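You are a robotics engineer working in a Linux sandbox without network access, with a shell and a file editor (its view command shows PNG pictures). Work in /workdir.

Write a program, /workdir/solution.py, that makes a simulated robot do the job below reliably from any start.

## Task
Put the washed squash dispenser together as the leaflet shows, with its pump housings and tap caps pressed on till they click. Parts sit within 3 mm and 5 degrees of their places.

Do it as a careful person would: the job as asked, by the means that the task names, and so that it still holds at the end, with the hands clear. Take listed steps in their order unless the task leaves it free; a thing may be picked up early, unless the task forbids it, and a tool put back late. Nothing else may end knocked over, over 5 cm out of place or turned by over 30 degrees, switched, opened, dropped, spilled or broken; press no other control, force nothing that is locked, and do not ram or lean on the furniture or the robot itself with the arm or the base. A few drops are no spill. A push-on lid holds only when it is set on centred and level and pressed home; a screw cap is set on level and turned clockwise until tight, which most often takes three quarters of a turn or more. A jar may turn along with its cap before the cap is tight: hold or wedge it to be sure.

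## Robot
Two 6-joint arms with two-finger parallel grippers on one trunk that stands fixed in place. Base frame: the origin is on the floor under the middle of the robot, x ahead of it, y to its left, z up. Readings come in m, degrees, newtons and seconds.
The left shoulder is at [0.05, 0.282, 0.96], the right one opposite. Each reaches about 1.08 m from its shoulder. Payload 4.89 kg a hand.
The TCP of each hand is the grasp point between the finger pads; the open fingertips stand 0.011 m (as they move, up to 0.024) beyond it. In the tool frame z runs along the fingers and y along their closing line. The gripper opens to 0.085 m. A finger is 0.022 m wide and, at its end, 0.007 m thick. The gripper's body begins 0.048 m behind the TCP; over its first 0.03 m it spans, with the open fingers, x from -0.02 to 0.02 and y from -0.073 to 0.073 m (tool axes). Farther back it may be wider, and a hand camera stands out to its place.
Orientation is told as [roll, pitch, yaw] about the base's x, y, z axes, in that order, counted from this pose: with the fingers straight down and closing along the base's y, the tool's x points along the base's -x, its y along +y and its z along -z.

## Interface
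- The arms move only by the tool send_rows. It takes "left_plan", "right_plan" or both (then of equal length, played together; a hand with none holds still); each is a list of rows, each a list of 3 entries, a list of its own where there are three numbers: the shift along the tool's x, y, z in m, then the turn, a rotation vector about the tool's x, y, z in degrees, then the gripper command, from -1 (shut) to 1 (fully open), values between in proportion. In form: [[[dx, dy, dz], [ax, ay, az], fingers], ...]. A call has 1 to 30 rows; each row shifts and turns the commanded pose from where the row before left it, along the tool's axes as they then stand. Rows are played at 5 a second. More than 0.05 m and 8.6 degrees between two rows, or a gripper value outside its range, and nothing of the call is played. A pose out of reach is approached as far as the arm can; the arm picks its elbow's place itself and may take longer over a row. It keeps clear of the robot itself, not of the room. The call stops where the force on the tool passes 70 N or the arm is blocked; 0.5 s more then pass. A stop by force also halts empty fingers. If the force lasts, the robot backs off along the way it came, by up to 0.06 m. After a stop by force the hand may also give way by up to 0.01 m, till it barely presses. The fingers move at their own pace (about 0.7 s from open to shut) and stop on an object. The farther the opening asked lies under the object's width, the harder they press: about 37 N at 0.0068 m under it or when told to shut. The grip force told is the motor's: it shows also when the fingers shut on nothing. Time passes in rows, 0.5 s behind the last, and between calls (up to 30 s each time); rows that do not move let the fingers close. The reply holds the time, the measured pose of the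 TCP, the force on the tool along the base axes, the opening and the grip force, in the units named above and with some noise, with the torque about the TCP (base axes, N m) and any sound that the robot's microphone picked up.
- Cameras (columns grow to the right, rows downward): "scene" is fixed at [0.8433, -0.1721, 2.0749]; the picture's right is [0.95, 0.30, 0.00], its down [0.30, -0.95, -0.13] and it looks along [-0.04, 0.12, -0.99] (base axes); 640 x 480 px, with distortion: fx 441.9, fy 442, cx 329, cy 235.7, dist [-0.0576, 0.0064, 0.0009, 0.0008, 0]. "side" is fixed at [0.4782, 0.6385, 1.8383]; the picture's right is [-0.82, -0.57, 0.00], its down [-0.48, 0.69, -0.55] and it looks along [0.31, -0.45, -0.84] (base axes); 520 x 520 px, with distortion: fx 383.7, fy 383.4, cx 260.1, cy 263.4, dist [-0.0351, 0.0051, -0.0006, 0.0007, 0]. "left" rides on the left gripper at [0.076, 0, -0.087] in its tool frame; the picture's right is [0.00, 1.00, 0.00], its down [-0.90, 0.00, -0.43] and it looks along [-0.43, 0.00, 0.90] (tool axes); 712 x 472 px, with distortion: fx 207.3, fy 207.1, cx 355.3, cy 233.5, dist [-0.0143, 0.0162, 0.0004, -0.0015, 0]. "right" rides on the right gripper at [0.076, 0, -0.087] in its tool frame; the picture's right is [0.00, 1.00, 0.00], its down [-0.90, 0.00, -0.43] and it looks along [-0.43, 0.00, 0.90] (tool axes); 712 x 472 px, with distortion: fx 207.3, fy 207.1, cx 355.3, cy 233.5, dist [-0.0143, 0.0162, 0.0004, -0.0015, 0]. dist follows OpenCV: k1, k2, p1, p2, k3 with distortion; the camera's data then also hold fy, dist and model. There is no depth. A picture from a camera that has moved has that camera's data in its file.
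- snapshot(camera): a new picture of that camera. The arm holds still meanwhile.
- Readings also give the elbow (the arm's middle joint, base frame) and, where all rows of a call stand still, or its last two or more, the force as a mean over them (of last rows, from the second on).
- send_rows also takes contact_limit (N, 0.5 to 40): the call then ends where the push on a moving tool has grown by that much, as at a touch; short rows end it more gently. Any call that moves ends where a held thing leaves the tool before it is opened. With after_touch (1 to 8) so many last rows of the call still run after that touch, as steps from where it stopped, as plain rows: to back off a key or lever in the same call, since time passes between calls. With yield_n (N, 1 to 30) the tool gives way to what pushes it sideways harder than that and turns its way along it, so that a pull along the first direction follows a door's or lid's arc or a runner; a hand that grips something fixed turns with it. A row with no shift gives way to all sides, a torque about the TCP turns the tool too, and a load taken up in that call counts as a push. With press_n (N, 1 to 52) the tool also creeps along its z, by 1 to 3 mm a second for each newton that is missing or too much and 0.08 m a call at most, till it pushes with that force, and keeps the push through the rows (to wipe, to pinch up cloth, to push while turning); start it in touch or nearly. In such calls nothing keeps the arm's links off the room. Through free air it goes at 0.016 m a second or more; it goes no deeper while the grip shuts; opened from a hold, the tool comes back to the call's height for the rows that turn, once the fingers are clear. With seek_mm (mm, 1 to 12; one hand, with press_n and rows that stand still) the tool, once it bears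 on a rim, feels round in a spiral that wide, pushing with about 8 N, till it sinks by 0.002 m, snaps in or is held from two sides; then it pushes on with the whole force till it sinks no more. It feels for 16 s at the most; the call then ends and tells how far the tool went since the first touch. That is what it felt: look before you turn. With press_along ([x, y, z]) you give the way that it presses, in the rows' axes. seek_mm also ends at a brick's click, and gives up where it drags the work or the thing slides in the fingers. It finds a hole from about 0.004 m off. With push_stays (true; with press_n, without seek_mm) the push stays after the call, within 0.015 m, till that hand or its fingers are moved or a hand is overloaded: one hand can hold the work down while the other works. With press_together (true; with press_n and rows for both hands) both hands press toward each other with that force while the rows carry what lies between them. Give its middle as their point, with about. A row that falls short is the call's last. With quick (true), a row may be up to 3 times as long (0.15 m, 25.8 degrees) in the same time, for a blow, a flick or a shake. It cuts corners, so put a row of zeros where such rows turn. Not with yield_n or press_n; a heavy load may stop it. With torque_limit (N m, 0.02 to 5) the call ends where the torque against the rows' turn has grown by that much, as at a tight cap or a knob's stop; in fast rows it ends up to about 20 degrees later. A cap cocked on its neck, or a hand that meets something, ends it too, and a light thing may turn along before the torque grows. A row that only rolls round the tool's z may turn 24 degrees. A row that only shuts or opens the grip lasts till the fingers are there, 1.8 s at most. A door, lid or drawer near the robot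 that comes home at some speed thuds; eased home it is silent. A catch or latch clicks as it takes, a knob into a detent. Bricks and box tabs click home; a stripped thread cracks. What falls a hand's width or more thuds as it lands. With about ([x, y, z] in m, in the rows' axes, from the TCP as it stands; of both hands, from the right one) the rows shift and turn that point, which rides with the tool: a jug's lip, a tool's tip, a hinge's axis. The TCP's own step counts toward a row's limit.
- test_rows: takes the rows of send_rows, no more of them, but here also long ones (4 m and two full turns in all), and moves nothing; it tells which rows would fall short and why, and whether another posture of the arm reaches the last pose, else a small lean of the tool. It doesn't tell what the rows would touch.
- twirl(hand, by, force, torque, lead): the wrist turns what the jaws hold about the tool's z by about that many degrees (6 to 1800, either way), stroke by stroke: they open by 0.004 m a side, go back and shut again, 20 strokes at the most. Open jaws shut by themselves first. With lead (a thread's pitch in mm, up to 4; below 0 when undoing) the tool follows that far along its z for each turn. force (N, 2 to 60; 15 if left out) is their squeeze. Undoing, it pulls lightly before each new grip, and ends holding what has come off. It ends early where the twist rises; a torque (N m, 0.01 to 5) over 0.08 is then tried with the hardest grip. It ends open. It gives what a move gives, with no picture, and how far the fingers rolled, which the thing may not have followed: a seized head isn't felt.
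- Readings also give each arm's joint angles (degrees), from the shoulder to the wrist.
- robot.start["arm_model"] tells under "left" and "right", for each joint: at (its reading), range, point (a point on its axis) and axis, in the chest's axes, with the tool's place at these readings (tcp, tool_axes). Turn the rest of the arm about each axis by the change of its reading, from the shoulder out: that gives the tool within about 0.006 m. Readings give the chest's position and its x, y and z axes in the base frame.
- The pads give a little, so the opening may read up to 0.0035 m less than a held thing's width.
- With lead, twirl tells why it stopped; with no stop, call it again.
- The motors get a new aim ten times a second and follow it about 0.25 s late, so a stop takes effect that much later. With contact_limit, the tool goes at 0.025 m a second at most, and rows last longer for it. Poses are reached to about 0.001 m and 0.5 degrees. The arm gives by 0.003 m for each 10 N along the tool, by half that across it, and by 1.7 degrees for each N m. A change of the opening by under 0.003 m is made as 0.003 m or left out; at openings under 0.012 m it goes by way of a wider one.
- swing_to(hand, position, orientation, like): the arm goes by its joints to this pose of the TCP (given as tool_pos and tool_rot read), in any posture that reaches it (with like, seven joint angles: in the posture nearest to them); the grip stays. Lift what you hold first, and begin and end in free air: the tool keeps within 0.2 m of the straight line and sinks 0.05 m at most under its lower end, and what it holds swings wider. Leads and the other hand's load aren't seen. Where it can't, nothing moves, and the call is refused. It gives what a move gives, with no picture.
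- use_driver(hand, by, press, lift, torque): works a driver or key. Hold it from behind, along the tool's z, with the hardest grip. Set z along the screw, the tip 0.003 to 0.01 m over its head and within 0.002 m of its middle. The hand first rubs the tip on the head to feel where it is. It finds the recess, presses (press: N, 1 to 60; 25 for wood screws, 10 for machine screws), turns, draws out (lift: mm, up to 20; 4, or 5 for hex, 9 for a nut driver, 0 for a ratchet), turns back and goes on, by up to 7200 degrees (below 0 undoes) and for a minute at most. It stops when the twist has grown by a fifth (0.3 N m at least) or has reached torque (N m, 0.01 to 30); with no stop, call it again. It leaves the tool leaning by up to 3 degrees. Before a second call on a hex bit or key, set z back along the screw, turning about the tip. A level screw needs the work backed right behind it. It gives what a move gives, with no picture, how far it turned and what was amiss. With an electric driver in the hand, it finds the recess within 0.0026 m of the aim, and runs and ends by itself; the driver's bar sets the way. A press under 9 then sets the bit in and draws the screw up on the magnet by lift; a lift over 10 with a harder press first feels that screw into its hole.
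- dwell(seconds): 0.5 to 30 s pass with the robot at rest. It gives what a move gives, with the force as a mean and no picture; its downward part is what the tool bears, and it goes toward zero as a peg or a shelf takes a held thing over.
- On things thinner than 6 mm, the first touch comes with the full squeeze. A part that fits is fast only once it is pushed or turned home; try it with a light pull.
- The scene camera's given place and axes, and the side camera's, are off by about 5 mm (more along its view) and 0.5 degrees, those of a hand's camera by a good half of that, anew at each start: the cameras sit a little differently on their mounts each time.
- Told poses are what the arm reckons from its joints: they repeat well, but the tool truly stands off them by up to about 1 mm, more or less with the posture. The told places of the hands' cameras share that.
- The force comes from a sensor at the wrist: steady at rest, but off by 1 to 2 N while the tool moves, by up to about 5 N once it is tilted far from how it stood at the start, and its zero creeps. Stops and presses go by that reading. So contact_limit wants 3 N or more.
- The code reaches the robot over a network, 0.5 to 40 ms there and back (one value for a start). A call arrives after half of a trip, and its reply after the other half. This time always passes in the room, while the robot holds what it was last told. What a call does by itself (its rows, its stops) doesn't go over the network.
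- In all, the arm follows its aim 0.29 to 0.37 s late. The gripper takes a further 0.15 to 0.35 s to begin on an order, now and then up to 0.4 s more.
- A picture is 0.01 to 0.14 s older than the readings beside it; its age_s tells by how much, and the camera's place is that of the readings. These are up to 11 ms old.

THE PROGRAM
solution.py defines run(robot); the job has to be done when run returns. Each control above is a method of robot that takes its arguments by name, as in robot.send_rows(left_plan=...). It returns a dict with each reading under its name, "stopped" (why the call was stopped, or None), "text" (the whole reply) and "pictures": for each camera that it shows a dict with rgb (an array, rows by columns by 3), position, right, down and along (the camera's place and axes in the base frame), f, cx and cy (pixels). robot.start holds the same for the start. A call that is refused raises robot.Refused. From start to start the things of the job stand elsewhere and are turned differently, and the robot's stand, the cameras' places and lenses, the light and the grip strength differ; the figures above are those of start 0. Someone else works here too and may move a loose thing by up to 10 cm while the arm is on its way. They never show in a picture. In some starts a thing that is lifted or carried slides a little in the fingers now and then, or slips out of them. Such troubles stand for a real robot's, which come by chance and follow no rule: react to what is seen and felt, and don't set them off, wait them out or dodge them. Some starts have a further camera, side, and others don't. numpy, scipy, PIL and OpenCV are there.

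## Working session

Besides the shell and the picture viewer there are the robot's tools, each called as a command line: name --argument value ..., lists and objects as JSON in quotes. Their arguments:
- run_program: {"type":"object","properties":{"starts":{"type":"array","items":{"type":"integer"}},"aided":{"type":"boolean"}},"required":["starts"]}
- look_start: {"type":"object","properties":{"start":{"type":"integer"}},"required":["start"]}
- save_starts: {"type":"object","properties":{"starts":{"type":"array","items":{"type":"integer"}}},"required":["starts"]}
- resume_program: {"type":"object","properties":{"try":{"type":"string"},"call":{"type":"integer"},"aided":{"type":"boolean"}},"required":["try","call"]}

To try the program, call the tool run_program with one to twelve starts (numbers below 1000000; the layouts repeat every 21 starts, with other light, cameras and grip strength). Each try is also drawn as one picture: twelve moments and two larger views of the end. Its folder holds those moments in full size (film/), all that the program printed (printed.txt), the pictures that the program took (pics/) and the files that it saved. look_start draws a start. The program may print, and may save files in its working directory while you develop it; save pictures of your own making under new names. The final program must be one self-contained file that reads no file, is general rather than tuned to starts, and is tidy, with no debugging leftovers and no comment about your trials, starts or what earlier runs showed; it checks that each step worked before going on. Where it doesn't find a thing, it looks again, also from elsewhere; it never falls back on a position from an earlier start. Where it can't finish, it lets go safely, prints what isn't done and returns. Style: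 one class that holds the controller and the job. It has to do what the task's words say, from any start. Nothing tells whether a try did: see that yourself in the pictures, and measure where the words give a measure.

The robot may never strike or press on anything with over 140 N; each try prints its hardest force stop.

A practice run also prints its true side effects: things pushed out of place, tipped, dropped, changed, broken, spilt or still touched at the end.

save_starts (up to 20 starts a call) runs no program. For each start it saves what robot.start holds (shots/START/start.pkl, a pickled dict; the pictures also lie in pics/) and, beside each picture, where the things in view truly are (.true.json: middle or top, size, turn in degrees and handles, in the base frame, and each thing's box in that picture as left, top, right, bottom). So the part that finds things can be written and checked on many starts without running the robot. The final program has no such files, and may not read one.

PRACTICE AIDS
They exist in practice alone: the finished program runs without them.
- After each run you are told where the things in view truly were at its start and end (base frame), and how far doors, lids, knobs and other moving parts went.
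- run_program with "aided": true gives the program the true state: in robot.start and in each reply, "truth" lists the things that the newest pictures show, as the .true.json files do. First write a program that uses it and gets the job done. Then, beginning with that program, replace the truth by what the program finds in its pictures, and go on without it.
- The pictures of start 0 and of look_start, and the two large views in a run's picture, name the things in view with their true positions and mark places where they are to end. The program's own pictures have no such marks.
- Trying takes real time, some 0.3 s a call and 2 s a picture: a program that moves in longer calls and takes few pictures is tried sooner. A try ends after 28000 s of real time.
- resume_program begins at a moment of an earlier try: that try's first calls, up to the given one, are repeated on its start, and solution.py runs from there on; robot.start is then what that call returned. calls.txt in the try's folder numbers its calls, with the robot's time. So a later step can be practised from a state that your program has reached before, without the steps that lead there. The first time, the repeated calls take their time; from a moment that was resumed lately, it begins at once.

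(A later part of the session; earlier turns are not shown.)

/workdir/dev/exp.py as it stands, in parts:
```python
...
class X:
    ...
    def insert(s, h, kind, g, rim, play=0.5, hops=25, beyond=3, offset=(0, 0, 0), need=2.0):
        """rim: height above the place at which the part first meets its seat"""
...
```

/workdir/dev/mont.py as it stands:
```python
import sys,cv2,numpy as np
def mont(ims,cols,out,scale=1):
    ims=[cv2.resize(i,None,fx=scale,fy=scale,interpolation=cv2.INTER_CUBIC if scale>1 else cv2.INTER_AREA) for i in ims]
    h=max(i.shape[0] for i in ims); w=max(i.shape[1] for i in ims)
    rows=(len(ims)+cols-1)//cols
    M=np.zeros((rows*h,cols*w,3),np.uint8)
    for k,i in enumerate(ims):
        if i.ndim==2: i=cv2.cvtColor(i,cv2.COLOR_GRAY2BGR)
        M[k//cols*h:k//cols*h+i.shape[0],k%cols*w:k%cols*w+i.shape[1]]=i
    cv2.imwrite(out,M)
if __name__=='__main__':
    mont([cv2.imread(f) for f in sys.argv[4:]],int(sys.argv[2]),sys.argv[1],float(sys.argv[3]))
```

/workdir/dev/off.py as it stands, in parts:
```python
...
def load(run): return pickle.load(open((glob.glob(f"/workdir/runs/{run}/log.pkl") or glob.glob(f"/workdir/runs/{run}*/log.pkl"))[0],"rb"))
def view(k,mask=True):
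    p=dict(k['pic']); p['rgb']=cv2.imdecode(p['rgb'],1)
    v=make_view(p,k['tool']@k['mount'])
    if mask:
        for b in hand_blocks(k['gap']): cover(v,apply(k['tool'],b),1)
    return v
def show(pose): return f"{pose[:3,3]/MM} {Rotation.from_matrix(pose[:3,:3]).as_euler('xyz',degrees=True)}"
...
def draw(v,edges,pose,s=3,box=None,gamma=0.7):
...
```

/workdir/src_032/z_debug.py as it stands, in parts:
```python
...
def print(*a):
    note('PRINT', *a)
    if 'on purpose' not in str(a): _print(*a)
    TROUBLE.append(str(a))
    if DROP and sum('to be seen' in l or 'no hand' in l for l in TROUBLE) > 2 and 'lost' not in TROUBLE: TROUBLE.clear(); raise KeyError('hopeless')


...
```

run_program --starts '[75,76,77,78,79,80,81,82,84,85,86,87]' --aided true

```text
start 75: the program ran to its end; ended at 1408 s after 853 calls; force stops 0; side effects: none; picture: runs/035_start75/film.png
truly, at the start (base frame, m): drip pan middle [0.653, 0.017, 0.751], turned -85.0 degrees; drip grid middle [0.625, 0.32, 0.755], turned 96.0 degrees; bowl seal middle [0.682, 0.518, 0.745], turned -24.0 degrees; pump bush middle [0.826, -0.407, 0.747], turned -60.0 degrees; impeller middle [0.783, -0.348, 0.746], turned 162.0 degrees; spray tube middle [0.633, -0.378, 0.777], turned -88.0 degrees; dispenser bowl middle [0.924, 0.249, 0.808], turned -102.0 degrees; tap piston middle [0.707, -0.481, 0.762], turned 16.0 degrees; bowl lid middle [0.914, 0.476, 0.755], turned -166.0 degrees; bowl seal middle [0.722, 0.376, 0.745], turned -149.0 degrees; pump bush middle [0.771, -0.232, 0.747], turned 149.0 degrees; impeller middle [0.755, -0.548, 0.746], turned 124.0 degrees; spray tube middle [0.634, -0.428, 0.777], turned -88.0 degrees; dispenser bowl middle [0.988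, -0.232, 0.808], turned 97.0 degrees; tap piston middle [0.638, -0.265, 0.762], turned 119.0 degrees; bowl lid middle [0.953, -0.461, 0.755], turned -108.0 degrees
truly, at the end (base frame, m): drip pan middle [0.768, 0.0, 0.763], turned -90.0 degrees; drip grid middle [0.768, 0.0, 0.771], turned -90.0 degrees; bowl seal middle [0.901, -0.063, 0.88], turned -60.0 degrees; impeller middle [0.899, -0.063, 0.911], turned 178.0 degrees; spray tube middle [0.9, -0.063, 0.958], turned -65.0 degrees; dispenser bowl middle [0.856, 0.063, 0.942], turned -90.0 degrees; tap piston middle [0.774, 0.062, 0.909], turned 57.0 degrees; bowl lid middle [0.881, 0.064, 1.018], turned 90.0 degrees; bowl seal middle [0.901, 0.063, 0.88], turned -172.0 degrees; impeller middle [0.899, 0.063, 0.911], turned -159.0 degrees; spray tube middle [0.9, 0.063, 0.958], turned -41.0 degrees; dispenser bowl middle [0.855, -0.063, 0.942], turned -90.0 degrees; tap piston middle [0.772, -0.063, 0.909], turned 133.0 degrees; bowl lid middle [0.879, -0.063, 1.018], turned -90.0 degrees; pump housing middle [0.9, 0.063, 0.92], turned 102.0 degrees; tap cap middle [0.773, 0.062, 0.928], turned -179.0 degrees
trying again: the tap cap isn't where it was
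pan grid seal seal bush bush impe impe hous hous tube tube bowl bowl2 pist pist cap cap lid lid 2067s

start 76: the program ran to its end; ended at 1538 s after 818 calls; force stops 0; side effects: none; picture: runs/035_start76/film.png
truly, at the start (base frame, m): drip pan middle [0.677, 0.062, 0.751], turned -94.0 degrees; drip grid middle [0.645, 0.516, 0.755], turned -78.0 degrees; bowl seal middle [0.746, 0.464, 0.745], turned -96.0 degrees; pump bush middle [0.655, -0.152, 0.747], turned 164.0 degrees; impeller middle [0.713, -0.213, 0.746], turned -153.0 degrees; spray tube middle [0.642, -0.333, 0.777], turned -92.0 degrees; dispenser bowl middle [0.889, 0.297, 0.808], turned 69.0 degrees; tap piston middle [0.677, -0.282, 0.762], turned -159.0 degrees; bowl lid middle [0.9, 0.513, 0.755], turned -97.0 degrees; bowl seal middle [0.75, 0.598, 0.745], turned -12.0 degrees; pump bush middle [0.864, -0.331, 0.747], turned 43.0 degrees; impeller middle [0.67, -0.466, 0.746], turned 31.0 degrees; spray tube middle [0.64, -0.383, 0.777], turned -92.0 degrees; dispenser bowl middle [0.875, -0.204, 0.808], turned -91.0 degrees; tap piston middle [0.635, -0.089, 0.762], turned 110.0 degrees; bowl lid middle [1.011, -0.449, 0.755], turned 55.0 degrees
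truly, at the end (base frame, m): drip pan middle [0.768, 0.05, 0.763], turned -90.0 degrees; drip grid middle [0.767, 0.05, 0.771], turned 90.0 degrees; bowl seal middle [0.901, 0.113, 0.88], turned -116.0 degrees; impeller middle [0.9, -0.013, 0.911], turned -141.0 degrees; spray tube middle [0.9, -0.013, 0.958], turned -70.0 degrees; dispenser bowl middle [0.855, 0.113, 0.942], turned -89.0 degrees; tap piston middle [0.773, 0.111, 0.909], turned -129.0 degrees; bowl lid middle [0.88, 0.113, 1.018], turned 91.0 degrees; bowl seal middle [0.901, -0.013, 0.88], turned -56.0 degrees; impeller middle [0.9, 0.113, 0.911], turned -101.0 degrees; spray tube middle [0.9, 0.113, 0.958], turned -51.0 degrees; dispenser bowl middle [0.856, -0.013, 0.942], turned -89.0 degrees; tap piston middle [0.774, -0.014, 0.909], turned 114.0 degrees; bowl lid middle [0.88, -0.013, 1.018], turned 91.0 degrees; pump housing middle [0.9, 0.113, 0.92], turned 53.0 degrees; tap cap middle [0.773, 0.112, 0.928], turned 160.0 degrees
the drip pan was felt to go home and lies nowhere else
trying again: the bowl lid isn't where it was
pan ? ? grid seal seal bush bush impe impe hous hous tube tube bowl bowl pist pist cap cap lid lid 2193s

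start 77: the program ran to its end; ended at 2156 s after 1028 calls; force stops 0; side effects: sd piston1 on the floor; picture: runs/035_start77/film.png
truly, at the start (base frame, m): drip pan middle [0.569, -0.352, 0.751], turned -143.0 degrees; drip grid middle [0.765, -0.13, 0.755], turned -132.0 degrees; bowl seal middle [1.001, -0.1, 0.745], turned 95.0 degrees; pump bush middle [0.395, -0.533, 0.747], turned 175.0 degrees; impeller middle [0.321, -0.564, 0.746], turned -3.0 degrees; spray tube middle [0.292, -0.681, 0.777], turned -124.0 degrees; dispenser bowl middle [0.925, -0.39, 0.808], turned -132.0 degrees; tap piston middle [0.237, -0.651, 0.762], turned 113.0 degrees; bowl lid middle [1.058, -0.264, 0.755], turned 11.0 degrees; bowl seal middle [0.91, -0.169, 0.745], turned -165.0 degrees; pump bush middle [0.333, -0.818, 0.747], turned -9.0 degrees; impeller middle [0.355, -0.75, 0.746], turned 47.0 degrees; spray tube middle [0.265, -0.723, 0.777], turned -124.0 degrees; dispenser bowl middle [0.579, -0.688, 0.808], turned -136.0 degrees; tap piston middle [0.411, -0.572, 0.762], turned 94.0 degrees; bowl lid middle [0.464, -0.797, 0.755], turned -129.0 degrees
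truly, at the end (base frame, m): drip pan middle [0.649, -0.436, 0.763], turned -135.0 degrees; drip grid middle [0.648, -0.436, 0.771], turned -135.0 degrees; bowl seal middle [0.697, -0.575, 0.88], turned 70.0 degrees; pump bush middle [0.698, -0.575, 0.912], turned 178.0 degrees; impeller middle [0.698, -0.575, 0.911], turned 16.0 degrees; spray tube middle [0.698, -0.575, 0.958], turned -87.0 degrees; dispenser bowl middle [0.754, -0.453, 0.942], turned -135.0 degrees; tap piston middle [0.237, -0.651, 0.762], turned 113.0 degrees; bowl lid middle [1.058, -0.264, 0.755], turned 11.0 degrees; bowl seal middle [0.787, -0.485, 0.88], turned 172.0 degrees; impeller middle [0.787, -0.485, 0.911], turned 111.0 degrees; spray tube middle [0.787, -0.486, 0.958], turned -79.0 degrees; dispenser bowl middle [0.666, -0.542, 0.942], turned -135.0 degrees; tap piston middle [0.17, -0.543, 0.007], turned 92.0 degrees; bowl lid middle [0.464, -0.797, 0.755], turned -129.0 degrees; pump housing middle [0.787, -0.486, 0.92], turned 70.0 degrees
trying again: the dispenser bowl slipped out of the fingers
trying again: the dispenser bowl is not between the fingers
trying again: the tap piston is not to be seen
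trying again: the tap piston is not to be seen
trying again: the tap piston is not to be seen
trying again: the tap piston is not to be seen
trying again: the tap piston is not to be seen
trying again: the tap piston is not to be seen
stopped: the tap piston is not to be seen; not done: tap piston, tap piston, tap cap, tap cap, bowl lid, bowl lid
pan grid seal seal bush bush impe impe hous hous tube tube S L bowl bowl bowl 2620s

start 78: the program ran to its end; ended at 1406 s after 781 calls; force stops 0; side effects: none; picture: runs/035_start78/film.png
truly, at the start (base frame, m): drip pan middle [0.663, 0.003, 0.751], turned 96.0 degrees; drip grid middle [0.631, 0.333, 0.755], turned -87.0 degrees; bowl seal middle [0.738, 0.516, 0.745], turned -130.0 degrees; pump bush middle [0.742, -0.257, 0.747], turned -100.0 degrees; impeller middle [0.822, -0.412, 0.746], turned 96.0 degrees; spray tube middle [0.668, -0.388, 0.777], turned -96.0 degrees; dispenser bowl middle [0.906, 0.228, 0.808], turned -95.0 degrees; tap piston middle [0.596, -0.035, 0.762], turned 106.0 degrees; bowl lid middle [0.97, 0.408, 0.755], turned -166.0 degrees; bowl seal middle [0.786, 0.356, 0.745], turned 59.0 degrees; pump bush middle [0.697, -0.135, 0.747], turned 170.0 degrees; impeller middle [0.817, -0.294, 0.746], turned -114.0 degrees; spray tube middle [0.663, -0.438, 0.777], turned -96.0 degrees; dispenser bowl middle [0.971, -0.228, 0.808], turned -90.0 degrees; tap piston middle [0.695, -0.319, 0.762], turned -33.0 degrees; bowl lid middle [1.049, -0.423, 0.755], turned -62.0 degrees
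truly, at the end (base frame, m): drip pan middle [0.768, 0.0, 0.763], turned 90.0 degrees; drip grid middle [0.767, 0.0, 0.771], turned 90.0 degrees; bowl seal middle [0.901, -0.063, 0.88], turned -176.0 degrees; pump bush middle [0.9, -0.064, 0.912], turned -43.0 degrees; impeller middle [0.9, 0.063, 0.911], turned 131.0 degrees; spray tube middle [0.9, -0.063, 0.958], turned -72.0 degrees; dispenser bowl middle [0.856, 0.063, 0.942], turned -90.0 degrees; tap piston middle [0.774, -0.062, 0.909], turned -27.0 degrees; bowl lid middle [0.88, -0.062, 1.018], turned -90.0 degrees; bowl seal middle [0.901, 0.063, 0.88], turned 33.0 degrees; pump bush middle [0.9, 0.063, 0.912], turned -161.0 degrees; impeller middle [0.9, -0.064, 0.911], turned -99.0 degrees; spray tube middle [0.9, 0.063, 0.958], turned -42.0 degrees; dispenser bowl middle [0.856, -0.063, 0.942], turned -90.0 degrees; tap piston middle [0.773, 0.064, 0.909], turned -6.0 degrees; bowl lid middle [0.88, 0.064, 1.018], turned -91.0 degrees
trying again: the tap piston slipped out of the fingers
pan grid seal seal bush bush impe impe hous hous tube tube bowl bowl S L pist pist cap cap lid lid 1991s

start 79: the program ran to its end; ended at 31 s after 9 calls; force stops 0; side effects: none; picture: runs/035_start79/film.png
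truly, at the start (base frame, m): drip pan middle [0.653, -0.058, 0.751], turned -86.0 degrees; drip grid middle [0.641, 0.242, 0.755], turned -96.0 degrees; bowl seal middle [0.779, 0.433, 0.745], turned -83.0 degrees; pump bush middle [0.672, -0.3, 0.747], turned -33.0 degrees; impeller middle [0.757, -0.479, 0.746], turned -153.0 degrees; spray tube middle [0.666, -0.444, 0.777], turned -91.0 degrees; dispenser bowl middle [0.893, 0.17, 0.808], turned -95.0 degrees; tap piston middle [0.646, -0.545, 0.762], turned 46.0 degrees; bowl lid middle [0.91, 0.35, 0.755], turned 12.0 degrees; bowl seal middle [0.739, 0.321, 0.745], turned -70.0 degrees; pump bush middle [0.834, -0.333, 0.747], turned -75.0 degrees; impeller middle [0.739, -0.362, 0.746], turned 145.0 degrees; spray tube middle [0.665, -0.494, 0.777], turned -91.0 degrees; dispenser bowl middle [0.992, -0.313, 0.808], turned 64.0 degrees; tap piston middle [0.607, -0.296, 0.762], turned -6.0 degrees; bowl lid middle [0.989, -0.535, 0.755], turned -117.0 degrees
truly, at the end (base frame, m): drip pan middle [0.653, -0.058, 0.751], turned -86.0 degrees; drip grid middle [0.641, 0.242, 0.755], turned -96.0 degrees; bowl seal middle [0.779, 0.433, 0.745], turned -83.0 degrees; pump bush middle [0.672, -0.3, 0.747], turned -33.0 degrees; impeller middle [0.757, -0.479, 0.746], turned -153.0 degrees; spray tube middle [0.666, -0.444, 0.777], turned -91.0 degrees; dispenser bowl middle [0.893, 0.17, 0.808], turned -95.0 degrees; tap piston middle [0.646, -0.545, 0.762], turned 46.0 degrees; bowl lid middle [0.91, 0.35, 0.755], turned 12.0 degrees; bowl seal middle [0.739, 0.321, 0.745], turned -70.0 degrees; pump bush middle [0.834, -0.333, 0.747], turned -75.0 degrees; impeller middle [0.739, -0.362, 0.746],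 turned 145.0 degrees; spray tube middle [0.665, -0.494, 0.777], turned -91.0 degrees; dispenser bowl middle [0.992, -0.313, 0.808], turned 64.0 degrees; tap piston middle [0.607, -0.296, 0.762], turned -6.0 degrees; bowl lid middle [0.989, -0.535, 0.755], turned -117.0 degrees
stopped: the dispenser's base is not to be seen; not done: drip pan, drip grid, bowl seal, bowl seal, pump bush, pump bush, impeller, impeller, pump housing, pump housing, spray tube, spray tube, dispenser bowl, dispenser bowl, tap piston, tap piston, tap cap, tap cap, bowl lid, bowl lid
 83s

start 80: the program ran to its end; ended at 1742 s after 935 calls; force stops 0; side effects: none; picture: runs/035_start80/film.png
truly, at the start (base frame, m): drip pan middle [0.665, 0.002, 0.751], turned -89.0 degrees; drip grid middle [0.656, 0.33, 0.755], turned -87.0 degrees; bowl seal middle [0.703, 0.509, 0.745], turned 170.0 degrees; pump bush middle [0.605, 0.098, 0.747], turned -122.0 degrees; impeller middle [0.726, -0.3, 0.746], turned 121.0 degrees; spray tube middle [0.675, -0.374, 0.777], turned -113.0 degrees; dispenser bowl middle [0.895, 0.254, 0.808], turned -94.0 degrees; tap piston middle [0.758, -0.204, 0.762], turned 3.0 degrees; bowl lid middle [0.896, 0.448, 0.755], turned -178.0 degrees; bowl seal middle [0.77, 0.387, 0.745], turned -36.0 degrees; pump bush middle [0.604, -0.034, 0.747], turned 49.0 degrees; impeller middle [0.751, -0.491, 0.746], turned -173.0 degrees; spray tube middle [0.656, -0.42, 0.777], turned -113.0 degrees; dispenser bowl middle [0.909, -0.225, 0.808], turned -84.0 degrees; tap piston middle [0.878, -0.404, 0.762], turned 104.0 degrees; bowl lid middle [1.012, -0.417, 0.755], turned -29.0 degrees
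truly, at the end (base frame, m): drip pan middle [0.768, 0.0, 0.763], turned -90.0 degrees; drip grid middle [0.768, 0.0, 0.771], turned 90.0 degrees; bowl seal middle [0.901, -0.063, 0.88], turned 127.0 degrees; pump bush middle [0.9, 0.063, 0.912], turned -114.0 degrees; impeller middle [0.9, -0.064, 0.911], turned 79.0 degrees; spray tube middle [0.9, -0.063, 0.958], turned -90.0 degrees; dispenser bowl middle [0.856, 0.063, 0.942], turned -90.0 degrees; tap piston middle [0.773, -0.065, 0.909], turned 15.0 degrees; bowl lid middle [0.881, -0.063, 1.018], turned 91.0 degrees; bowl seal middle [0.901, 0.063, 0.88], turned -56.0 degrees; pump bush middle [0.9, -0.063, 0.912], turned 51.0 degrees; impeller middle [0.9, 0.063, 0.911], turned -102.0 degrees; spray tube middle [0.9, 0.063, 0.958], turned -82.0 degrees; dispenser bowl middle [0.856, -0.064, 0.942], turned -89.0 degrees; tap piston middle [0.773, 0.063, 0.909], turned 140.0 degrees; bowl lid middle [0.88, 0.064, 1.018], turned -90.0 degrees
trying again: the drip pan slipped out of the fingers
the drip pan was felt to go home and lies nowhere else
S L pan ? ? grid seal seal bush bush impe impe hous hous tube tube bowl bowl pist pist cap cap lid lid 2518s

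start 81: the program ran to its end; ended at 1555 s after 810 calls; force stops 0; side effects: none; picture: runs/035_start81/film.png
truly, at the start (base frame, m): drip pan middle [0.658, -0.067, 0.751], turned -76.0 degrees; drip grid middle [0.633, 0.242, 0.755], turned -91.0 degrees; bowl seal middle [0.758, 0.461, 0.745], turned -6.0 degrees; pump bush middle [0.713, -0.217, 0.747], turned -9.0 degrees; impeller middle [0.737, -0.32, 0.746], turned -124.0 degrees; spray tube middle [0.643, -0.454, 0.777], turned -78.0 degrees; dispenser bowl middle [0.926, 0.179, 0.808], turned -97.0 degrees; tap piston middle [0.715, -0.436, 0.762], turned 107.0 degrees; bowl lid middle [0.892, 0.374, 0.755], turned -16.0 degrees; bowl seal middle [0.764, 0.351, 0.745], turned 179.0 degrees; pump bush middle [0.637, -0.388, 0.747], turned -40.0 degrees; impeller middle [0.636, -0.281, 0.746], turned -131.0 degrees; spray tube middle [0.654, -0.503, 0.777], turned -78.0 degrees; dispenser bowl middle [0.972, -0.302, 0.808], turned -70.0 degrees; tap piston middle [0.73, -0.401, 0.762], turned -165.0 degrees; bowl lid middle [0.932, -0.494, 0.755], turned -115.0 degrees
truly, at the end (base frame, m): drip pan middle [0.768, -0.05, 0.763], turned -90.0 degrees; drip grid middle [0.768, -0.05, 0.771], turned 90.0 degrees; bowl seal middle [0.901, -0.114, 0.88], turned -52.0 degrees; impeller middle [0.9, -0.113, 0.911], turned -104.0 degrees; dispenser bowl middle [0.855, 0.013, 0.942], turned -91.0 degrees; tap piston middle [0.773, 0.014, 0.909], turned 141.0 degrees; bowl lid middle [0.88, 0.014, 1.018], turned -91.0 degrees; bowl seal middle [0.901, 0.013, 0.88], turned 155.0 degrees; impeller middle [0.899, 0.013, 0.911], turned -115.0 degrees; spray tube middle [0.9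, 0.013, 0.958], turned -27.0 degrees; dispenser bowl middle [0.856, -0.113, 0.942], turned -90.0 degrees; tap piston middle [0.774, -0.113, 0.909], turned -72.0 degrees; bowl lid middle [0.881, -0.114, 1.018], turned -90.0 degrees; pump housing middle [0.9, 0.013, 0.92], turned -77.0 degrees; tap cap middle [0.773, 0.014, 0.928], turned -111.0 degrees; pump housing middle [0.9, -0.113, 0.92], turned 12.0 degrees
trying again: the pump housing slipped out of the fingers
pan grid seal seal bush bush impe impe hous S hous tube tube bowl bowl pist pist cap cap lid lid 2231s

start 82: the program ran to its end; ended at 1553 s after 909 calls; force stops 0; side effects: none; picture: runs/035_start82/film.png
truly, at the start (base frame, m): drip pan middle [0.671, 0.046, 0.751], turned -97.0 degrees; drip grid middle [0.628, 0.414, 0.755], turned 91.0 degrees; bowl seal middle [0.823, 0.447, 0.745], turned -95.0 degrees; pump bush middle [0.61, -0.246, 0.747], turned 43.0 degrees; impeller middle [0.686, -0.165, 0.746], turned -40.0 degrees; spray tube middle [0.673, -0.374, 0.777], turned -90.0 degrees; dispenser bowl middle [0.956, 0.289, 0.808], turned -89.0 degrees; tap piston middle [0.696, -0.09, 0.762], turned -20.0 degrees; bowl lid middle [0.983, 0.502, 0.755], turned 36.0 degrees; bowl seal middle [0.807, 0.352, 0.745], turned -179.0 degrees; pump bush middle [0.596, 0.034, 0.747], turned 135.0 degrees; impeller middle [0.662, -0.294, 0.746], turned -74.0 degrees; spray tube middle [0.673, -0.424, 0.777], turned -90.0 degrees; dispenser bowl middle [0.992, -0.192, 0.808], turned -104.0 degrees; tap piston middle [0.786, -0.301, 0.762], turned 81.0 degrees; bowl lid middle [0.938, -0.413, 0.755], turned -44.0 degrees
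truly, at the end (base frame, m): drip pan middle [0.769, 0.049, 0.763], turned -90.0 degrees; drip grid middle [0.769, 0.05, 0.771], turned -90.0 degrees; bowl seal middle [0.901, -0.013, 0.88], turned -134.0 degrees; impeller middle [0.9, -0.013, 0.911], turned -18.0 degrees; spray tube middle [0.9, -0.013, 0.958], turned -67.0 degrees; dispenser bowl middle [0.856, 0.112, 0.942], turned -90.0 degrees; tap piston middle [0.773, -0.012, 0.909], turned -12.0 degrees; bowl lid middle [0.881, 0.112, 1.018], turned -90.0 degrees; bowl seal middle [0.901, 0.113, 0.88], turned 169.0 degrees; pump bush middle [0.9, 0.113, 0.912], turned 149.0 degrees; spray tube middle [0.9, 0.113, 0.958], turned 148.0 degrees; dispenser bowl middle [0.856, -0.013, 0.942], turned -91.0 degrees; tap piston middle [0.774, 0.113, 0.909], turned 105.0 degrees; bowl lid middle [0.88, -0.014, 1.018], turned 89.0 degrees; pump housing middle [0.9, 0.113, 0.92], turned -87.0 degrees; tap cap middle [0.774, 0.113, 0.928], turned 134.0 degrees
trying again: something is in the way to the drip pan
trying again: the spray tube slipped out of the fingers
pan grid seal seal bush bush impe impe hous hous tube S L tube bowl bowl pist pist cap cap lid lid 2255s

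start 84: the program ran to its end; ended at 2093 s after 1095 calls; force stops 0; side effects: none; picture: runs/035_start84/film.png
truly, at the start (base frame, m): drip pan middle [0.697, 0.001, 0.751], turned -89.0 degrees; drip grid middle [0.697, 0.286, 0.755], turned -88.0 degrees; bowl seal middle [0.74, 0.447, 0.745], turned 0.0 degrees; pump bush middle [0.749, -0.093, 0.747], turned -74.0 degrees; impeller middle [0.78, -0.327, 0.746], turned -125.0 degrees; spray tube middle [0.69, -0.357, 0.777], turned -67.0 degrees; dispenser bowl middle [0.983, 0.233, 0.808], turned -81.0 degrees; tap piston middle [0.655, -0.233, 0.762], turned -1.0 degrees; bowl lid middle [0.95, 0.413, 0.755], turned -146.0 degrees; bowl seal middle [0.784, 0.336, 0.745], turned 158.0 degrees; pump bush middle [0.779, -0.394, 0.747], turned -89.0 degrees; impeller middle [0.79, -0.464, 0.746], turned 54.0 degrees; spray tube middle [0.71, -0.403, 0.777], turned -67.0 degrees; dispenser bowl middle [0.951, -0.269, 0.808], turned -81.0 degrees; tap piston middle [0.709, -0.463, 0.762], turned -37.0 degrees; bowl lid middle [0.986, -0.453, 0.755], turned -76.0 degrees
truly, at the end (base frame, m): drip pan middle [0.819, 0.0, 0.763], turned -90.0 degrees; drip grid middle [0.819, 0.0, 0.771], turned 90.0 degrees; bowl seal middle [0.951, -0.064, 0.88], turned -46.0 degrees; pump bush middle [0.95, 0.062, 0.912], turned -56.0 degrees; impeller middle [0.95, -0.063, 0.912], turned -92.0 degrees; spray tube middle [0.95, -0.063, 0.958], turned -46.0 degrees; dispenser bowl middle [0.906, 0.062, 0.942], turned -90.0 degrees; tap piston middle [0.824, -0.063, 0.909], turned 9.0 degrees; bowl lid middle [1.009, 0.281, 0.755], turned -60.0 degrees; bowl seal middle [0.951, 0.062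, 0.88], turned 136.0 degrees; pump bush middle [0.95, -0.063, 0.912], turned -16.0 degrees; impeller middle [0.95, 0.062, 0.911], turned -137.0 degrees; spray tube middle [0.95, 0.063, 0.958], turned 106.0 degrees; dispenser bowl middle [0.907, -0.063, 0.942], turned -91.0 degrees; tap piston middle [0.824, 0.061, 0.909], turned -3.0 degrees; bowl lid middle [0.931, -0.063, 1.018], turned -91.0 degrees
trying again: the dispenser bowl slipped out of the fingers
trying again: the bowl lid doesn't go in
trying again: the bowl lid doesn't go in
trying again: the bowl lid doesn't go in
trying again: the bowl lid slipped out of the fingers
trying again: the bowl lid doesn't go in
trying again: the bowl lid doesn't go in
stopped: the bowl lid doesn't go in; not done: bowl lid
pan grid seal seal bush bush impe impe hous hous tube tube S bowl bowl pist pist cap cap lid lid lid lid lid lid lid S lid lid lid lid lid lid 2824s

start 85: the program ran to its end; ended at 1486 s after 861 calls; force stops 0; side effects: none; picture: runs/035_start85/film.png
truly, at the start (base frame, m): drip pan middle [0.673, -0.039, 0.751], turned -90.0 degrees; drip grid middle [0.641, 0.301, 0.755], turned -88.0 degrees; bowl seal middle [0.778, 0.461, 0.745], turned -85.0 degrees; pump bush middle [0.639, -0.183, 0.747], turned 30.0 degrees; impeller middle [0.862, -0.373, 0.746], turned -60.0 degrees; spray tube middle [0.664, -0.334, 0.777], turned -113.0 degrees; dispenser bowl middle [0.879, 0.233, 0.808], turned -85.0 degrees; tap piston middle [0.725, -0.261, 0.762], turned -66.0 degrees; bowl lid middle [0.983, 0.433, 0.755], turned 35.0 degrees; bowl seal middle [0.67, 0.526, 0.745], turned -129.0 degrees; pump bush middle [0.62, -0.222, 0.747], turned 120.0 degrees; impeller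 middle [0.775, -0.33, 0.746], turned -154.0 degrees; spray tube middle [0.645, -0.381, 0.777], turned -113.0 degrees; dispenser bowl middle [1.044, -0.243, 0.808], turned 93.0 degrees; tap piston middle [0.658, -0.248, 0.762], turned 110.0 degrees; bowl lid middle [0.909, -0.522, 0.755], turned -169.0 degrees
truly, at the end (base frame, m): drip pan middle [0.769, -0.001, 0.763], turned -90.0 degrees; drip grid middle [0.768, 0.0, 0.771], turned 90.0 degrees; bowl seal middle [0.901, 0.062, 0.88], turned -113.0 degrees; pump bush middle [0.9, -0.064, 0.912], turned 66.0 degrees; impeller middle [0.9, 0.062, 0.911], turned -53.0 degrees; spray tube middle [0.9, -0.063, 0.958], turned -85.0 degrees; dispenser bowl middle [0.856, 0.063, 0.942], turned -91.0 degrees; tap piston middle [0.774, 0.064, 0.909], turned -47.0 degrees; bowl lid middle [0.881, 0.063, 1.018], turned -91.0 degrees; bowl seal middle [0.901, -0.063, 0.88], turned -174.0 degrees; impeller middle [0.9, -0.064, 0.911], turned -129.0 degrees; spray tube middle [0.9, 0.063, 0.958], turned -76.0 degrees; dispenser bowl middle [0.856, -0.063, 0.942], turned -90.0 degrees; tap piston middle [0.773, -0.062, 0.909], turned 131.0 degrees; bowl lid middle [0.88, -0.063, 1.018], turned -90.0 degrees; pump housing middle [0.9, 0.063, 0.92], turned -113.0 degrees
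pan9 grid seal seal bush bush impe impe hous hous tube tube bowl bowl pist pist cap cap lid lid 2210s

start 86: the program ran to its end; ended at 1092 s after 624 calls; force stops 0; side effects: none; picture: runs/035_start86/film.png
truly, at the start (base frame, m): drip pan middle [0.653, 0.129, 0.751], turned -101.0 degrees; drip grid middle [0.637, 0.401, 0.755], turned -90.0 degrees; bowl seal middle [0.712, 0.565, 0.745], turned -83.0 degrees; pump bush middle [0.771, -0.339, 0.747], turned -86.0 degrees; impeller middle [0.631, -0.074, 0.746], turned 30.0 degrees; spray tube middle [0.633, -0.267, 0.777], turned -94.0 degrees; dispenser bowl middle [0.916, 0.358, 0.808], turned -68.0 degrees; tap piston middle [0.683, -0.223, 0.762], turned 164.0 degrees; bowl lid middle [0.856, 0.549, 0.755], turned 92.0 degrees; bowl seal middle [0.721, 0.426, 0.745], turned -74.0 degrees; pump bush middle [0.69, -0.055, 0.747], turned 119.0 degrees; impeller middle [0.736, -0.124, 0.746], turned 40.0 degrees; spray tube middle [0.63, -0.317, 0.777], turned -94.0 degrees; dispenser bowl middle [0.885, -0.121, 0.808], turned -91.0 degrees; tap piston middle [0.871, -0.216, 0.762], turned -105.0 degrees; bowl lid middle [0.909, -0.331, 0.755], turned -21.0 degrees
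truly, at the end (base frame, m): drip pan middle [0.769, 0.101, 0.763], turned -90.0 degrees; drip grid middle [0.768, 0.1, 0.771], turned 90.0 degrees; bowl seal middle [0.901, 0.037, 0.88], turned -119.0 degrees; impeller middle [0.9, 0.037, 0.911], turned 44.0 degrees; spray tube middle [0.9, 0.037, 0.958], turned -65.0 degrees; dispenser bowl middle [0.856, 0.162, 0.942], turned -90.0 degrees; tap piston middle [0.773, 0.038, 0.909], turned -173.0 degrees; bowl lid middle [0.881, 0.163, 1.018], turned 90.0 degrees; bowl seal middle [0.901, 0.162, 0.88], turned -104.0 degrees; impeller middle [0.9, 0.163, 0.911], turned 59.0 degrees; spray tube middle [0.9, 0.163, 0.958], turned -60.0 degrees; dispenser bowl middle [0.855, 0.037, 0.942], turned -90.0 degrees; bowl lid middle [0.88, 0.036, 1.018], turned -90.0 degrees; pump housing middle [0.9, 0.163, 0.92], turned -93.0 degrees; tap cap middle [0.773, 0.162, 0.928], turned -34.0 degrees; pump housing middle [0.9, 0.037, 0.92], turned 58.0 degrees
pan grid seal seal bush bush impe impe hous hous tube tube bowl bowl pist pist cap cap lid lid 1496s

start 87: the program ran to its end; ended at 1230 s after 684 calls; force stops 0; side effects: none; picture: runs/035_start87/film.png
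truly, at the start (base frame, m): drip pan middle [0.641, -0.023, 0.751], turned -96.0 degrees; drip grid middle [0.639, 0.297, 0.755], turned -97.0 degrees; bowl seal middle [0.771, 0.531, 0.745], turned -137.0 degrees; pump bush middle [0.62, -0.257, 0.747], turned -80.0 degrees; impeller middle [0.827, -0.274, 0.746], turned -177.0 degrees; spray tube middle [0.641, -0.366, 0.777], turned -96.0 degrees; dispenser bowl middle [0.913, 0.235, 0.808], turned -81.0 degrees; tap piston middle [0.7, -0.456, 0.762], turned 67.0 degrees; bowl lid middle [0.983, 0.422, 0.755], turned 24.0 degrees; bowl seal middle [0.787, 0.382, 0.745], turned -61.0 degrees; pump bush middle [0.69, -0.25, 0.747], turned 37.0 degrees; impeller middle [0.752, -0.286, 0.746], turned -154.0 degrees; spray tube middle [0.636, -0.415, 0.777], turned -96.0 degrees; dispenser bowl middle [0.957, -0.25, 0.808], turned 9.0 degrees; tap piston middle [0.831, -0.321, 0.762], turned -157.0 degrees; bowl lid middle [0.82, -0.496, 0.755], turned 178.0 degrees
truly, at the end (base frame, m): drip pan middle [0.769, 0.0, 0.763], turned -90.0 degrees; drip grid middle [0.768, 0.0, 0.771], turned 90.0 degrees; bowl seal middle [0.901, -0.063, 0.88], turned -97.0 degrees; pump bush middle [0.9, -0.063, 0.912], turned -63.0 degrees; impeller middle [0.9, 0.063, 0.911], turned -126.0 degrees; spray tube middle [0.9, -0.063, 0.958], turned -79.0 degrees; dispenser bowl middle [0.856, 0.064, 0.942], turned -90.0 degrees; tap piston middle [0.774, 0.064, 0.909], turned 109.0 degrees; bowl lid middle [0.881, -0.064, 1.018], turned 90.0 degrees; bowl seal middle [0.901, 0.063, 0.88], turned -83.0 degrees; pump bush middle [0.9, 0.063, 0.912], turned 57.0 degrees; impeller middle [0.9, -0.063, 0.911], turned -138.0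 degrees; spray tube middle [0.9, 0.063, 0.958], turned -44.0 degrees; dispenser bowl middle [0.856, -0.063, 0.942], turned -90.0 degrees; bowl lid middle [0.881, 0.064, 1.018], turned -90.0 degrees; pump housing middle [0.9, 0.063, 0.92], turned 19.0 degrees
trying again: the bowl seal slipped out of the fingers
pan grid seal S seal bush bush impe impe hous hous tube tube bowl bowl pist pist cap cap lid lid 1623s
```

```bash
cd /workdir; cp -r src src_035; cat runs/035_start79/notes.txt | cut -c1-150; ls runs/035_start79/pics; echo; awk '/^== .*bowl lid/{p=1} p' runs/035_start84/notes.txt | grep -v '   find' | cut -c1-170 | head -50
```

```text
   fit camera_mount 0.94/184 d [0.7 3.1 2.2] [-0.1 -0.2 0.1]
   fit camera_mount 0.88/172 d [ 1.7 -0.1 2. ] [ 0. -0.1 0.1]
   find base 0.18@934,-169,26
   find base 0.03@506,-46,144
PRINT stopped: the dispenser's base is not to be seen; not done: drip pan, drip grid, bowl seal, bowl seal, pump bush, pump bush, impeller, impeller, 
000_left.json
000_left.png
000_right.json
000_right.png
000_scene.json
000_scene.png
000_side.json
000_side.png
004_scene.json
004_scene.png
005_left.json
005_left.png
007_right.json
007_right.png

== #621 t=1085 bowl lid right cost 3.8 lean 32 w14 from [ 980.3 -454.9  781.7] roll -25 to [ 923.6  -63.2 1044.9] roll 14  0.1s
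   look 129 
   fit look_before 1.00/85 d [-0.4 -0. -0.1] [-0. -0. 0.1]
== #623 t=1092 bowl lid right cost 3.5 lean 32 w14 from [ 979.9 -455.   781.6] roll -25 to [ 923.6  -63.2 1044.9] roll 14  0.1s
   route 26 rows 0.7s
   grip 14.1 40.0N
   look 130 truth-est [-2.  0. -0.] tilt 0 yaw -0
   fit fitted 0.95/72 d [ 0.4 -0. 0.1] [0. 0. 0.]
   look 131 truth-est [-1.  0. -8.] tilt 1 yaw 0
   fit fitted 0.29/22 d [ 2.3 -0. -0. ] [-0. -0.6 -0. ]
   fit fitted 0.42/32 d [ 0.1 0.1 -0.3] [ 0.2 0.3 -0.2]
   fit fitted 0.19/15 d [-0.1 -0. -0. ] [-0.1 0.6 0.1]
   fit fitted 0.43/33 d [ 0. 0. -0.2] [ 0. 0.5 -0. ]
   fit fitted 0.58/44 d [-1.8 -0.2 -1.5] [-0.5 0.6 -0.4]
   fit fitted 0.20/15 d [-0.5 0. 0. ] [0.2 1.6 0.9]
   fit fitted 0.70/53 d [ 0.7 -0. -1.6] [-0.1 -2.7 0. ]
   fit fitted 0.95/72 d [-0.4 -0. -0.3] [-0.1 1.3 0.1]
   fit fitted 0.35/27 d [ 1. -0. 0.1] [-0.1 0.7 -0. ]
   fit fitted 0.95/72 d [ 0.8 -0. -0.2] [-0.1 -3.5 0.1]
   fit fitted 0.95/72 d [-0.4 -0. 1.5] [-0.1 1.1 0.1]
   fit fitted 0.25/20 d [ 0.5 -0. 0.1] [-0.1 -0. -0. ]
   fit fitted 0.22/17 d [ 0.8 -0. 0. ] [-0. -0.2 0.1]
   fit fitted 0.37/29 d [0.4 0. 0.6] [ 0. -1.8 0. ]
   fit fitted 0.34/27 d [ 1.4 -0. -0. ] [-0.1 0.4 0.1]
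   fit fitted 0.20/15 d [-0.8 -0. 0.2] [-0. 0.7 0.1]
   look 132 truth-est [-1.  0. -0.] tilt 0 yaw 0
   fit fitted 0.95/72 d [-0.1 -0. -0. ] [-0. 0. 0.]
   fit line_up 0.78/74 d [ 1.1 -0. -0.8] [ 0. -0. -0.5]
   lower #637 touch [ 0.3 -0.3  0.8] F [-0.3  0.   2.7]
   look 133 
   look 134  |1.00 [-0.5 0.4 0.4] [-0.2 0.2 0.2] |0.97 [-2.9 0.4 0.4] [-0.2 -0.5 0.2] |0.61 [ 0.3 -0.8 7.6] [-0.2 1.1 0.3] |0.97 [-3.1 0.4 0.2] [-0.2 -0.4 0.2] |0.75 [1.2
   placed bowl lid True truth-est [-1.  0.  0.] tilt 0 yaw -0
== #644 t=1128 bowl lid left cost 4.0 lean 32 w14 from [946.3 418.8 781.2] roll 70 to [ 924.    61.  1045.3] roll -14  0.0s
   look 135 
   fit look_before 1.00/85 d [ 0.3 0.6 -0.5] [ 0. -0. 0.1]
== #647 t=1137 bowl lid left cost 3.5 lean 32 w14 from [945.6 418.7 780.7] roll 70 to [ 924.    61.  1045.3] roll -14  0.0s
   route 27 rows 1.1s
   grip 14.1 39.8N
   look 136 truth-est [ 0. -0.  0.] tilt 0 yaw -0
   fit fitted 0.96/72 d [ 0. 0. -0.2] [ 0.2 -0.2 -0.1]
   look 137 truth-est [-0. -0.  0.] tilt 0 yaw 0
   fit fitted 0.95/71 d [ 0. -0. -0.1] [ 0. -0. -0.]
   look 138 truth-est [-1. -1.  0.] tilt 0 yaw 1
   fit fitted 0.97/73 d [-0. -0. 0.] [-0. 0. 0.]
   fit line_up 0.52/44 d [-2.7 -3.5 1.8] [ 0. -0. -0.2]
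   lower #661 touch [ 0.2 -0.4  3.9] F [ 0.  -0.1  1.3]
   press press_home False 4 steps [ 0.5 -0.4  3.7] F [-1.7  0.  12.2]
   look 139 truth-est [-1. -1.  0.] tilt 0 yaw 0
   fit fitted 0.96/72 d [0.2 0. 0.1] [ 0.1 -0.5 -0. ]
   look 140 truth-est [-1. -0. -1.] tilt 0 yaw 1
```

```bash
cd /workdir; awk '/^== .*dispenser bowl/{p=1} p' runs/035_start77/notes.txt | grep -v '   find' | grep -v 'fit fitted' | grep -v '^   look [0-9]* $' | cut -c1-200 | head -42
```

```text
== #479 t=770 dispenser bowl right cost 1.3 lean 32 w3 from [ 554.1 -650.3  880.9] roll -67 to [ 639.8 -507.2 1015.5] roll -52  0.0s
   fit look_before 0.96/230 d [ 0.4 -1.2 -0.1] [-0. 0. -0.1]
== #481 t=775 dispenser bowl right cost 1.1 lean 32 w3 from [ 553.7 -651.3  880.7] roll -67 to [ 639.8 -507.2 1015.5] roll -52  0.0s
   route 15 rows 1.0s
   grip 2.9 41.2N
   look 81 truth-est [-0.  1. -0.] tilt 1 yaw -0
   TEXT #487 ['heard: thud', 'stopped in row 11 (right hand): the held thing left the tool; the commanded pose is now the measured one']
   SLIP [ -49.2 -144.2 425.8] [-179.9 -31.9 -89.8] look 82 take install
PRINT trying again: the dispenser bowl slipped out of the fingers
   TEXT #488 ['heard: thud']
   TILTED 82 ['tap piston [ 170. -543.    7.] tilt 92 yaw 92.0']
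   examine tap cap [-290.2 -298.8 0.3] [0. 0. 0.] look 89
   examined 0.98 [-289.7 -299. -0.2] [ -0. -0. 122.4] tilt 0 None
   examine dispenser bowl [ -64.9 -191.1 2.5] [ 0. 0. -0.6] look 92
   examined 0.66 [ -65.2 -189.9 6.5] [ 6. 0.6 -2.5] tilt 6 truth-est [-17.1  18.   -0.9] tilt 6
== #547 t=907 dispenser bowl right cost 5.2 lean 34 w3 from [ 498.7 -557.3  888.1] roll -57 to [ 480.8 -552.3  880.7] roll -55 SETDOWN 1.7s
   examine dispenser bowl [ -65.2 -189.9 6.2] [ 6. 0.6 -2.5] look 110
   examined 0.64 [ -65.5 -189.7 6.6] [ 6. 0.7 -2.6] tilt 6 truth-est [-17.1  18.1  -1. ] tilt 6
== #553 t=947 dispenser bowl right cost 5.2 lean 34 w3 from [ 498.8 -557.   888.6] roll -57 to [ 480.8 -552.3  880.7] roll -55 SETDOWN 1.6s
   route 6 rows 0.3s
   grip 3.2 41.1N
   look 113 truth-est [ -6.  -5. -10.] tilt 6 yaw -0
   TEXT #560 ['heard: thud']
PRINT trying again: the dispenser bowl is not between the fingers
   TEXT #561 ['stopped in row 1 (right hand): the held thing left the tool; the commanded pose is now the measured one']
   examine dispenser bowl [-138. -225.1 -0.4] [ 0. 0. -7.4] look 121
   examined 0.69 [-138. -224.8 -0.5] [ 0. 0. -7.6] tilt 0 truth-est [-14.7  19.4   1. ] tilt 0
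== #615 t=1076 dispenser bowl right cost 1.2 lean 40 w3 from [ 972.8 -358.4  879.5] roll -143 to [ 804.6 -425.  1014.1] roll -145  0.0s
   fit look_before 0.94/161 d [0.4 0.7 0.6] [-0. 0. 0.1]
== #617 t=1110 dispenser bowl right cost 1.1 lean 40 w3 from [ 973.4 -358.1  880.1] roll -143 to [ 804.6 -425.  1014.1] roll -145  0.0s
   route 16 rows 1.1s
   grip 2.9 41.0N
   look 140 truth-est [-1. -0.  1.] tilt 1 yaw -0
   look 141 truth-est [-0.  1.  0.] tilt 0 yaw 0
   look 142 truth-est [-1.  1. -0.] tilt 1 yaw -0
   fit line_up 0.70/334 d [-0.4 -0. 0.7] [-0. -0. 0.1]
   lower #633 touch [-1.2  0.3  5.2] F [-0.2  0.1  0.4]
   press press_home False 2 steps [-0.9  0.1  5. ] F [ 1.6 -1.2  9.5]
   look 143 truth-est [-0.  0. -6.] tilt 1 yaw 0
   look 144 truth-est [-1.  1.  1.] tilt 0 yaw -1
   fit line_up 0.72/342 d [0.2 0.7 0.6] [-0. -0. 0.]
   lower #646 touch [-0.4  0.  -0.2] F [-0.7  0.4  1.2]
```

```bash
cd /workdir; awk '/^== #647/{p=1} p' runs/035_start84/notes.txt | grep -E 'line_up|lower|press_home' | cut -c1-110 | head -30; cat > /tmp/t4.py <<'E'
import sys; sys.path.insert(0,'/workdir/dev')
from off import *
log=load('035_start84')
last=None
for i,k in enumerate(log):
    b=[p for n,p,s in k['parts'] if n=='dispenser bowl' and s and p[1,3]>0]
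    if b and (last is None or not np.allclose(b[0],last)): last=b[0]; print(i,k['load'] and k['load'][0],show(last),'base',show(k['base']))
    if i>160: break
ims=[]
for i in (137,138):
    v=view(log[i]); b=[p for n,p,s in log[i]['parts'] if n=='dispenser bowl' and s and p[1,3]>0][0]
    ims.append(draw(v,rim_edges,b,2,box=(100,30,612,440)))
cv2.imwrite('/tmp/m.png',np.hstack(ims))
E
OMP_NUM_THREADS=1 python3 /tmp/t4.py
```

```text
   fit line_up 0.52/44 d [-2.7 -3.5 1.8] [ 0. -0. -0.2]
   lower #661 touch [ 0.2 -0.4  3.9] F [ 0.  -0.1  1.3]
   press press_home False 4 steps [ 0.5 -0.4  3.7] F [-1.7  0.  12.2]
   fit line_up 0.45/40 d [-0.2 -0.4 -0.1] [-0. -0. -0.1]
   lower #676 touch [0.2 0.2 3.9] F [-0.9 -0.2  0.5]
   press press_home False 4 steps [-1.1  0.1  3.9] F [-0.1  0.9 10.5]
   lower #687 touch  F [-0.6 -0.2  0.8]
   fit line_up 0.44/40 d [-0.3 -0.9 0. ] [ 0. -0. -0.3]
   lower #735 touch [-0.  -0.2  3.8] F [ 0.6 -0.4  1.1]
   press press_home False 4 steps [ 0.3 -0.5  3.7] F [ 2.7  0.3 10.5]
   fit line_up 0.47/40 d [0.2 0.1 0.1] [-0. 0. 0.]
   lower #752 touch [ 0.1 -0.4  4.1] F [0.  0.3 0.9]
   press press_home False 4 steps [-0.2 -0.3  3.8] F [ 1.8 -1.9 12.5]
   lower #763 touch  F [-0.2 -0.2  1.5]
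   fit line_up 0.46/42 d [-0.2 0.3 0.5] [-0. -0. -0.1]
   lower #810 touch [-0.6 -0.5  3.2] F [1.  0.2 2.5]
   press press_home False 3 steps [-0.1 -0.5  3.1] F [-0.2  0.2 10.4]
   fit line_up 0.39/35 d [-0.2 -0.1 -0.2] [-0. -0. -0.1]
   lower #826 touch [-0.4  0.2  3.5] F [0.8 0.1 1.3]
   press press_home False 3 steps [-0.  -0.2  3.2] F [ 0.4  0.9 10.1]
   lower #836 touch  F [0.4 0.  1.9]
   fit line_up 0.48/43 d [ 0.4 -0.4 -0. ] [-0. -0. 0.1]
   lower #919 touch [-0.5  0.1  3.5] F [-0.1 -0.7  1.7]
   press press_home False 4 steps [-0.2 -0.   3.4] F [-0.5  0.2 12.9]
   fit line_up 0.43/38 d [-0.2 -0.4 -0.1] [-0. -0. -0.1]
   lower #936 touch [-0.2 -0.4  3.3] F [-0.5  0.1  2. ]
   press press_home False 4 steps [-0.7 -0.6  3.4] F [ 0.8  0.1 13.5]
   lower #947 touch  F [ 0.7 -0.6  0.1]
   fit line_up 0.48/43 d [-0.1 0.8 -0.1] [-0. -0. -0.]
   lower #993 touch [-0.1  0.1  3.5] F [ 0.8 -0.8  1.7]
97 None [951.3  62.1 875.8] [ 0.  -0.  -0.2] base [951.1  -0.9 740.7] [ 0.  -0.  -0.2]
115 None [951.8  61.1 876.1] [ 0.  -0.  -0.2] base [951.1  -0.9 740.7] [ 0.  -0.  -0.2]
121 None [952.5  60.9 876.4] [ 0.  -0.  -0.2] base [951.1  -0.9 740.7] [ 0.  -0.  -0.2]
139 bowl lid [949.8  57.4 878.2] [ 0.  -0.  -0.4] base [951.1  -0.9 740.7] [ 0.  -0.  -0.2]
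141 None [949.6  57.  878.2] [ 0.  -0.  -0.5] base [951.1  -0.9 740.7] [ 0.  -0.  -0.2]
149 None [949.5  58.1 878.2] [ 0.  -0.  -0.2] base [951.3   0.3 740.7] [ 0.  -0.   0.1]
156 bowl lid [949.2  57.3 878.2] [ 0.  -0.  -0.5] base [951.3   0.3 740.7] [ 0.  -0.   0.1]
158 None [949.4  57.4 878.3] [ 0.  -0.  -0.5] base [951.3   0.3 740.7] [ 0.  -0.   0.1]
```

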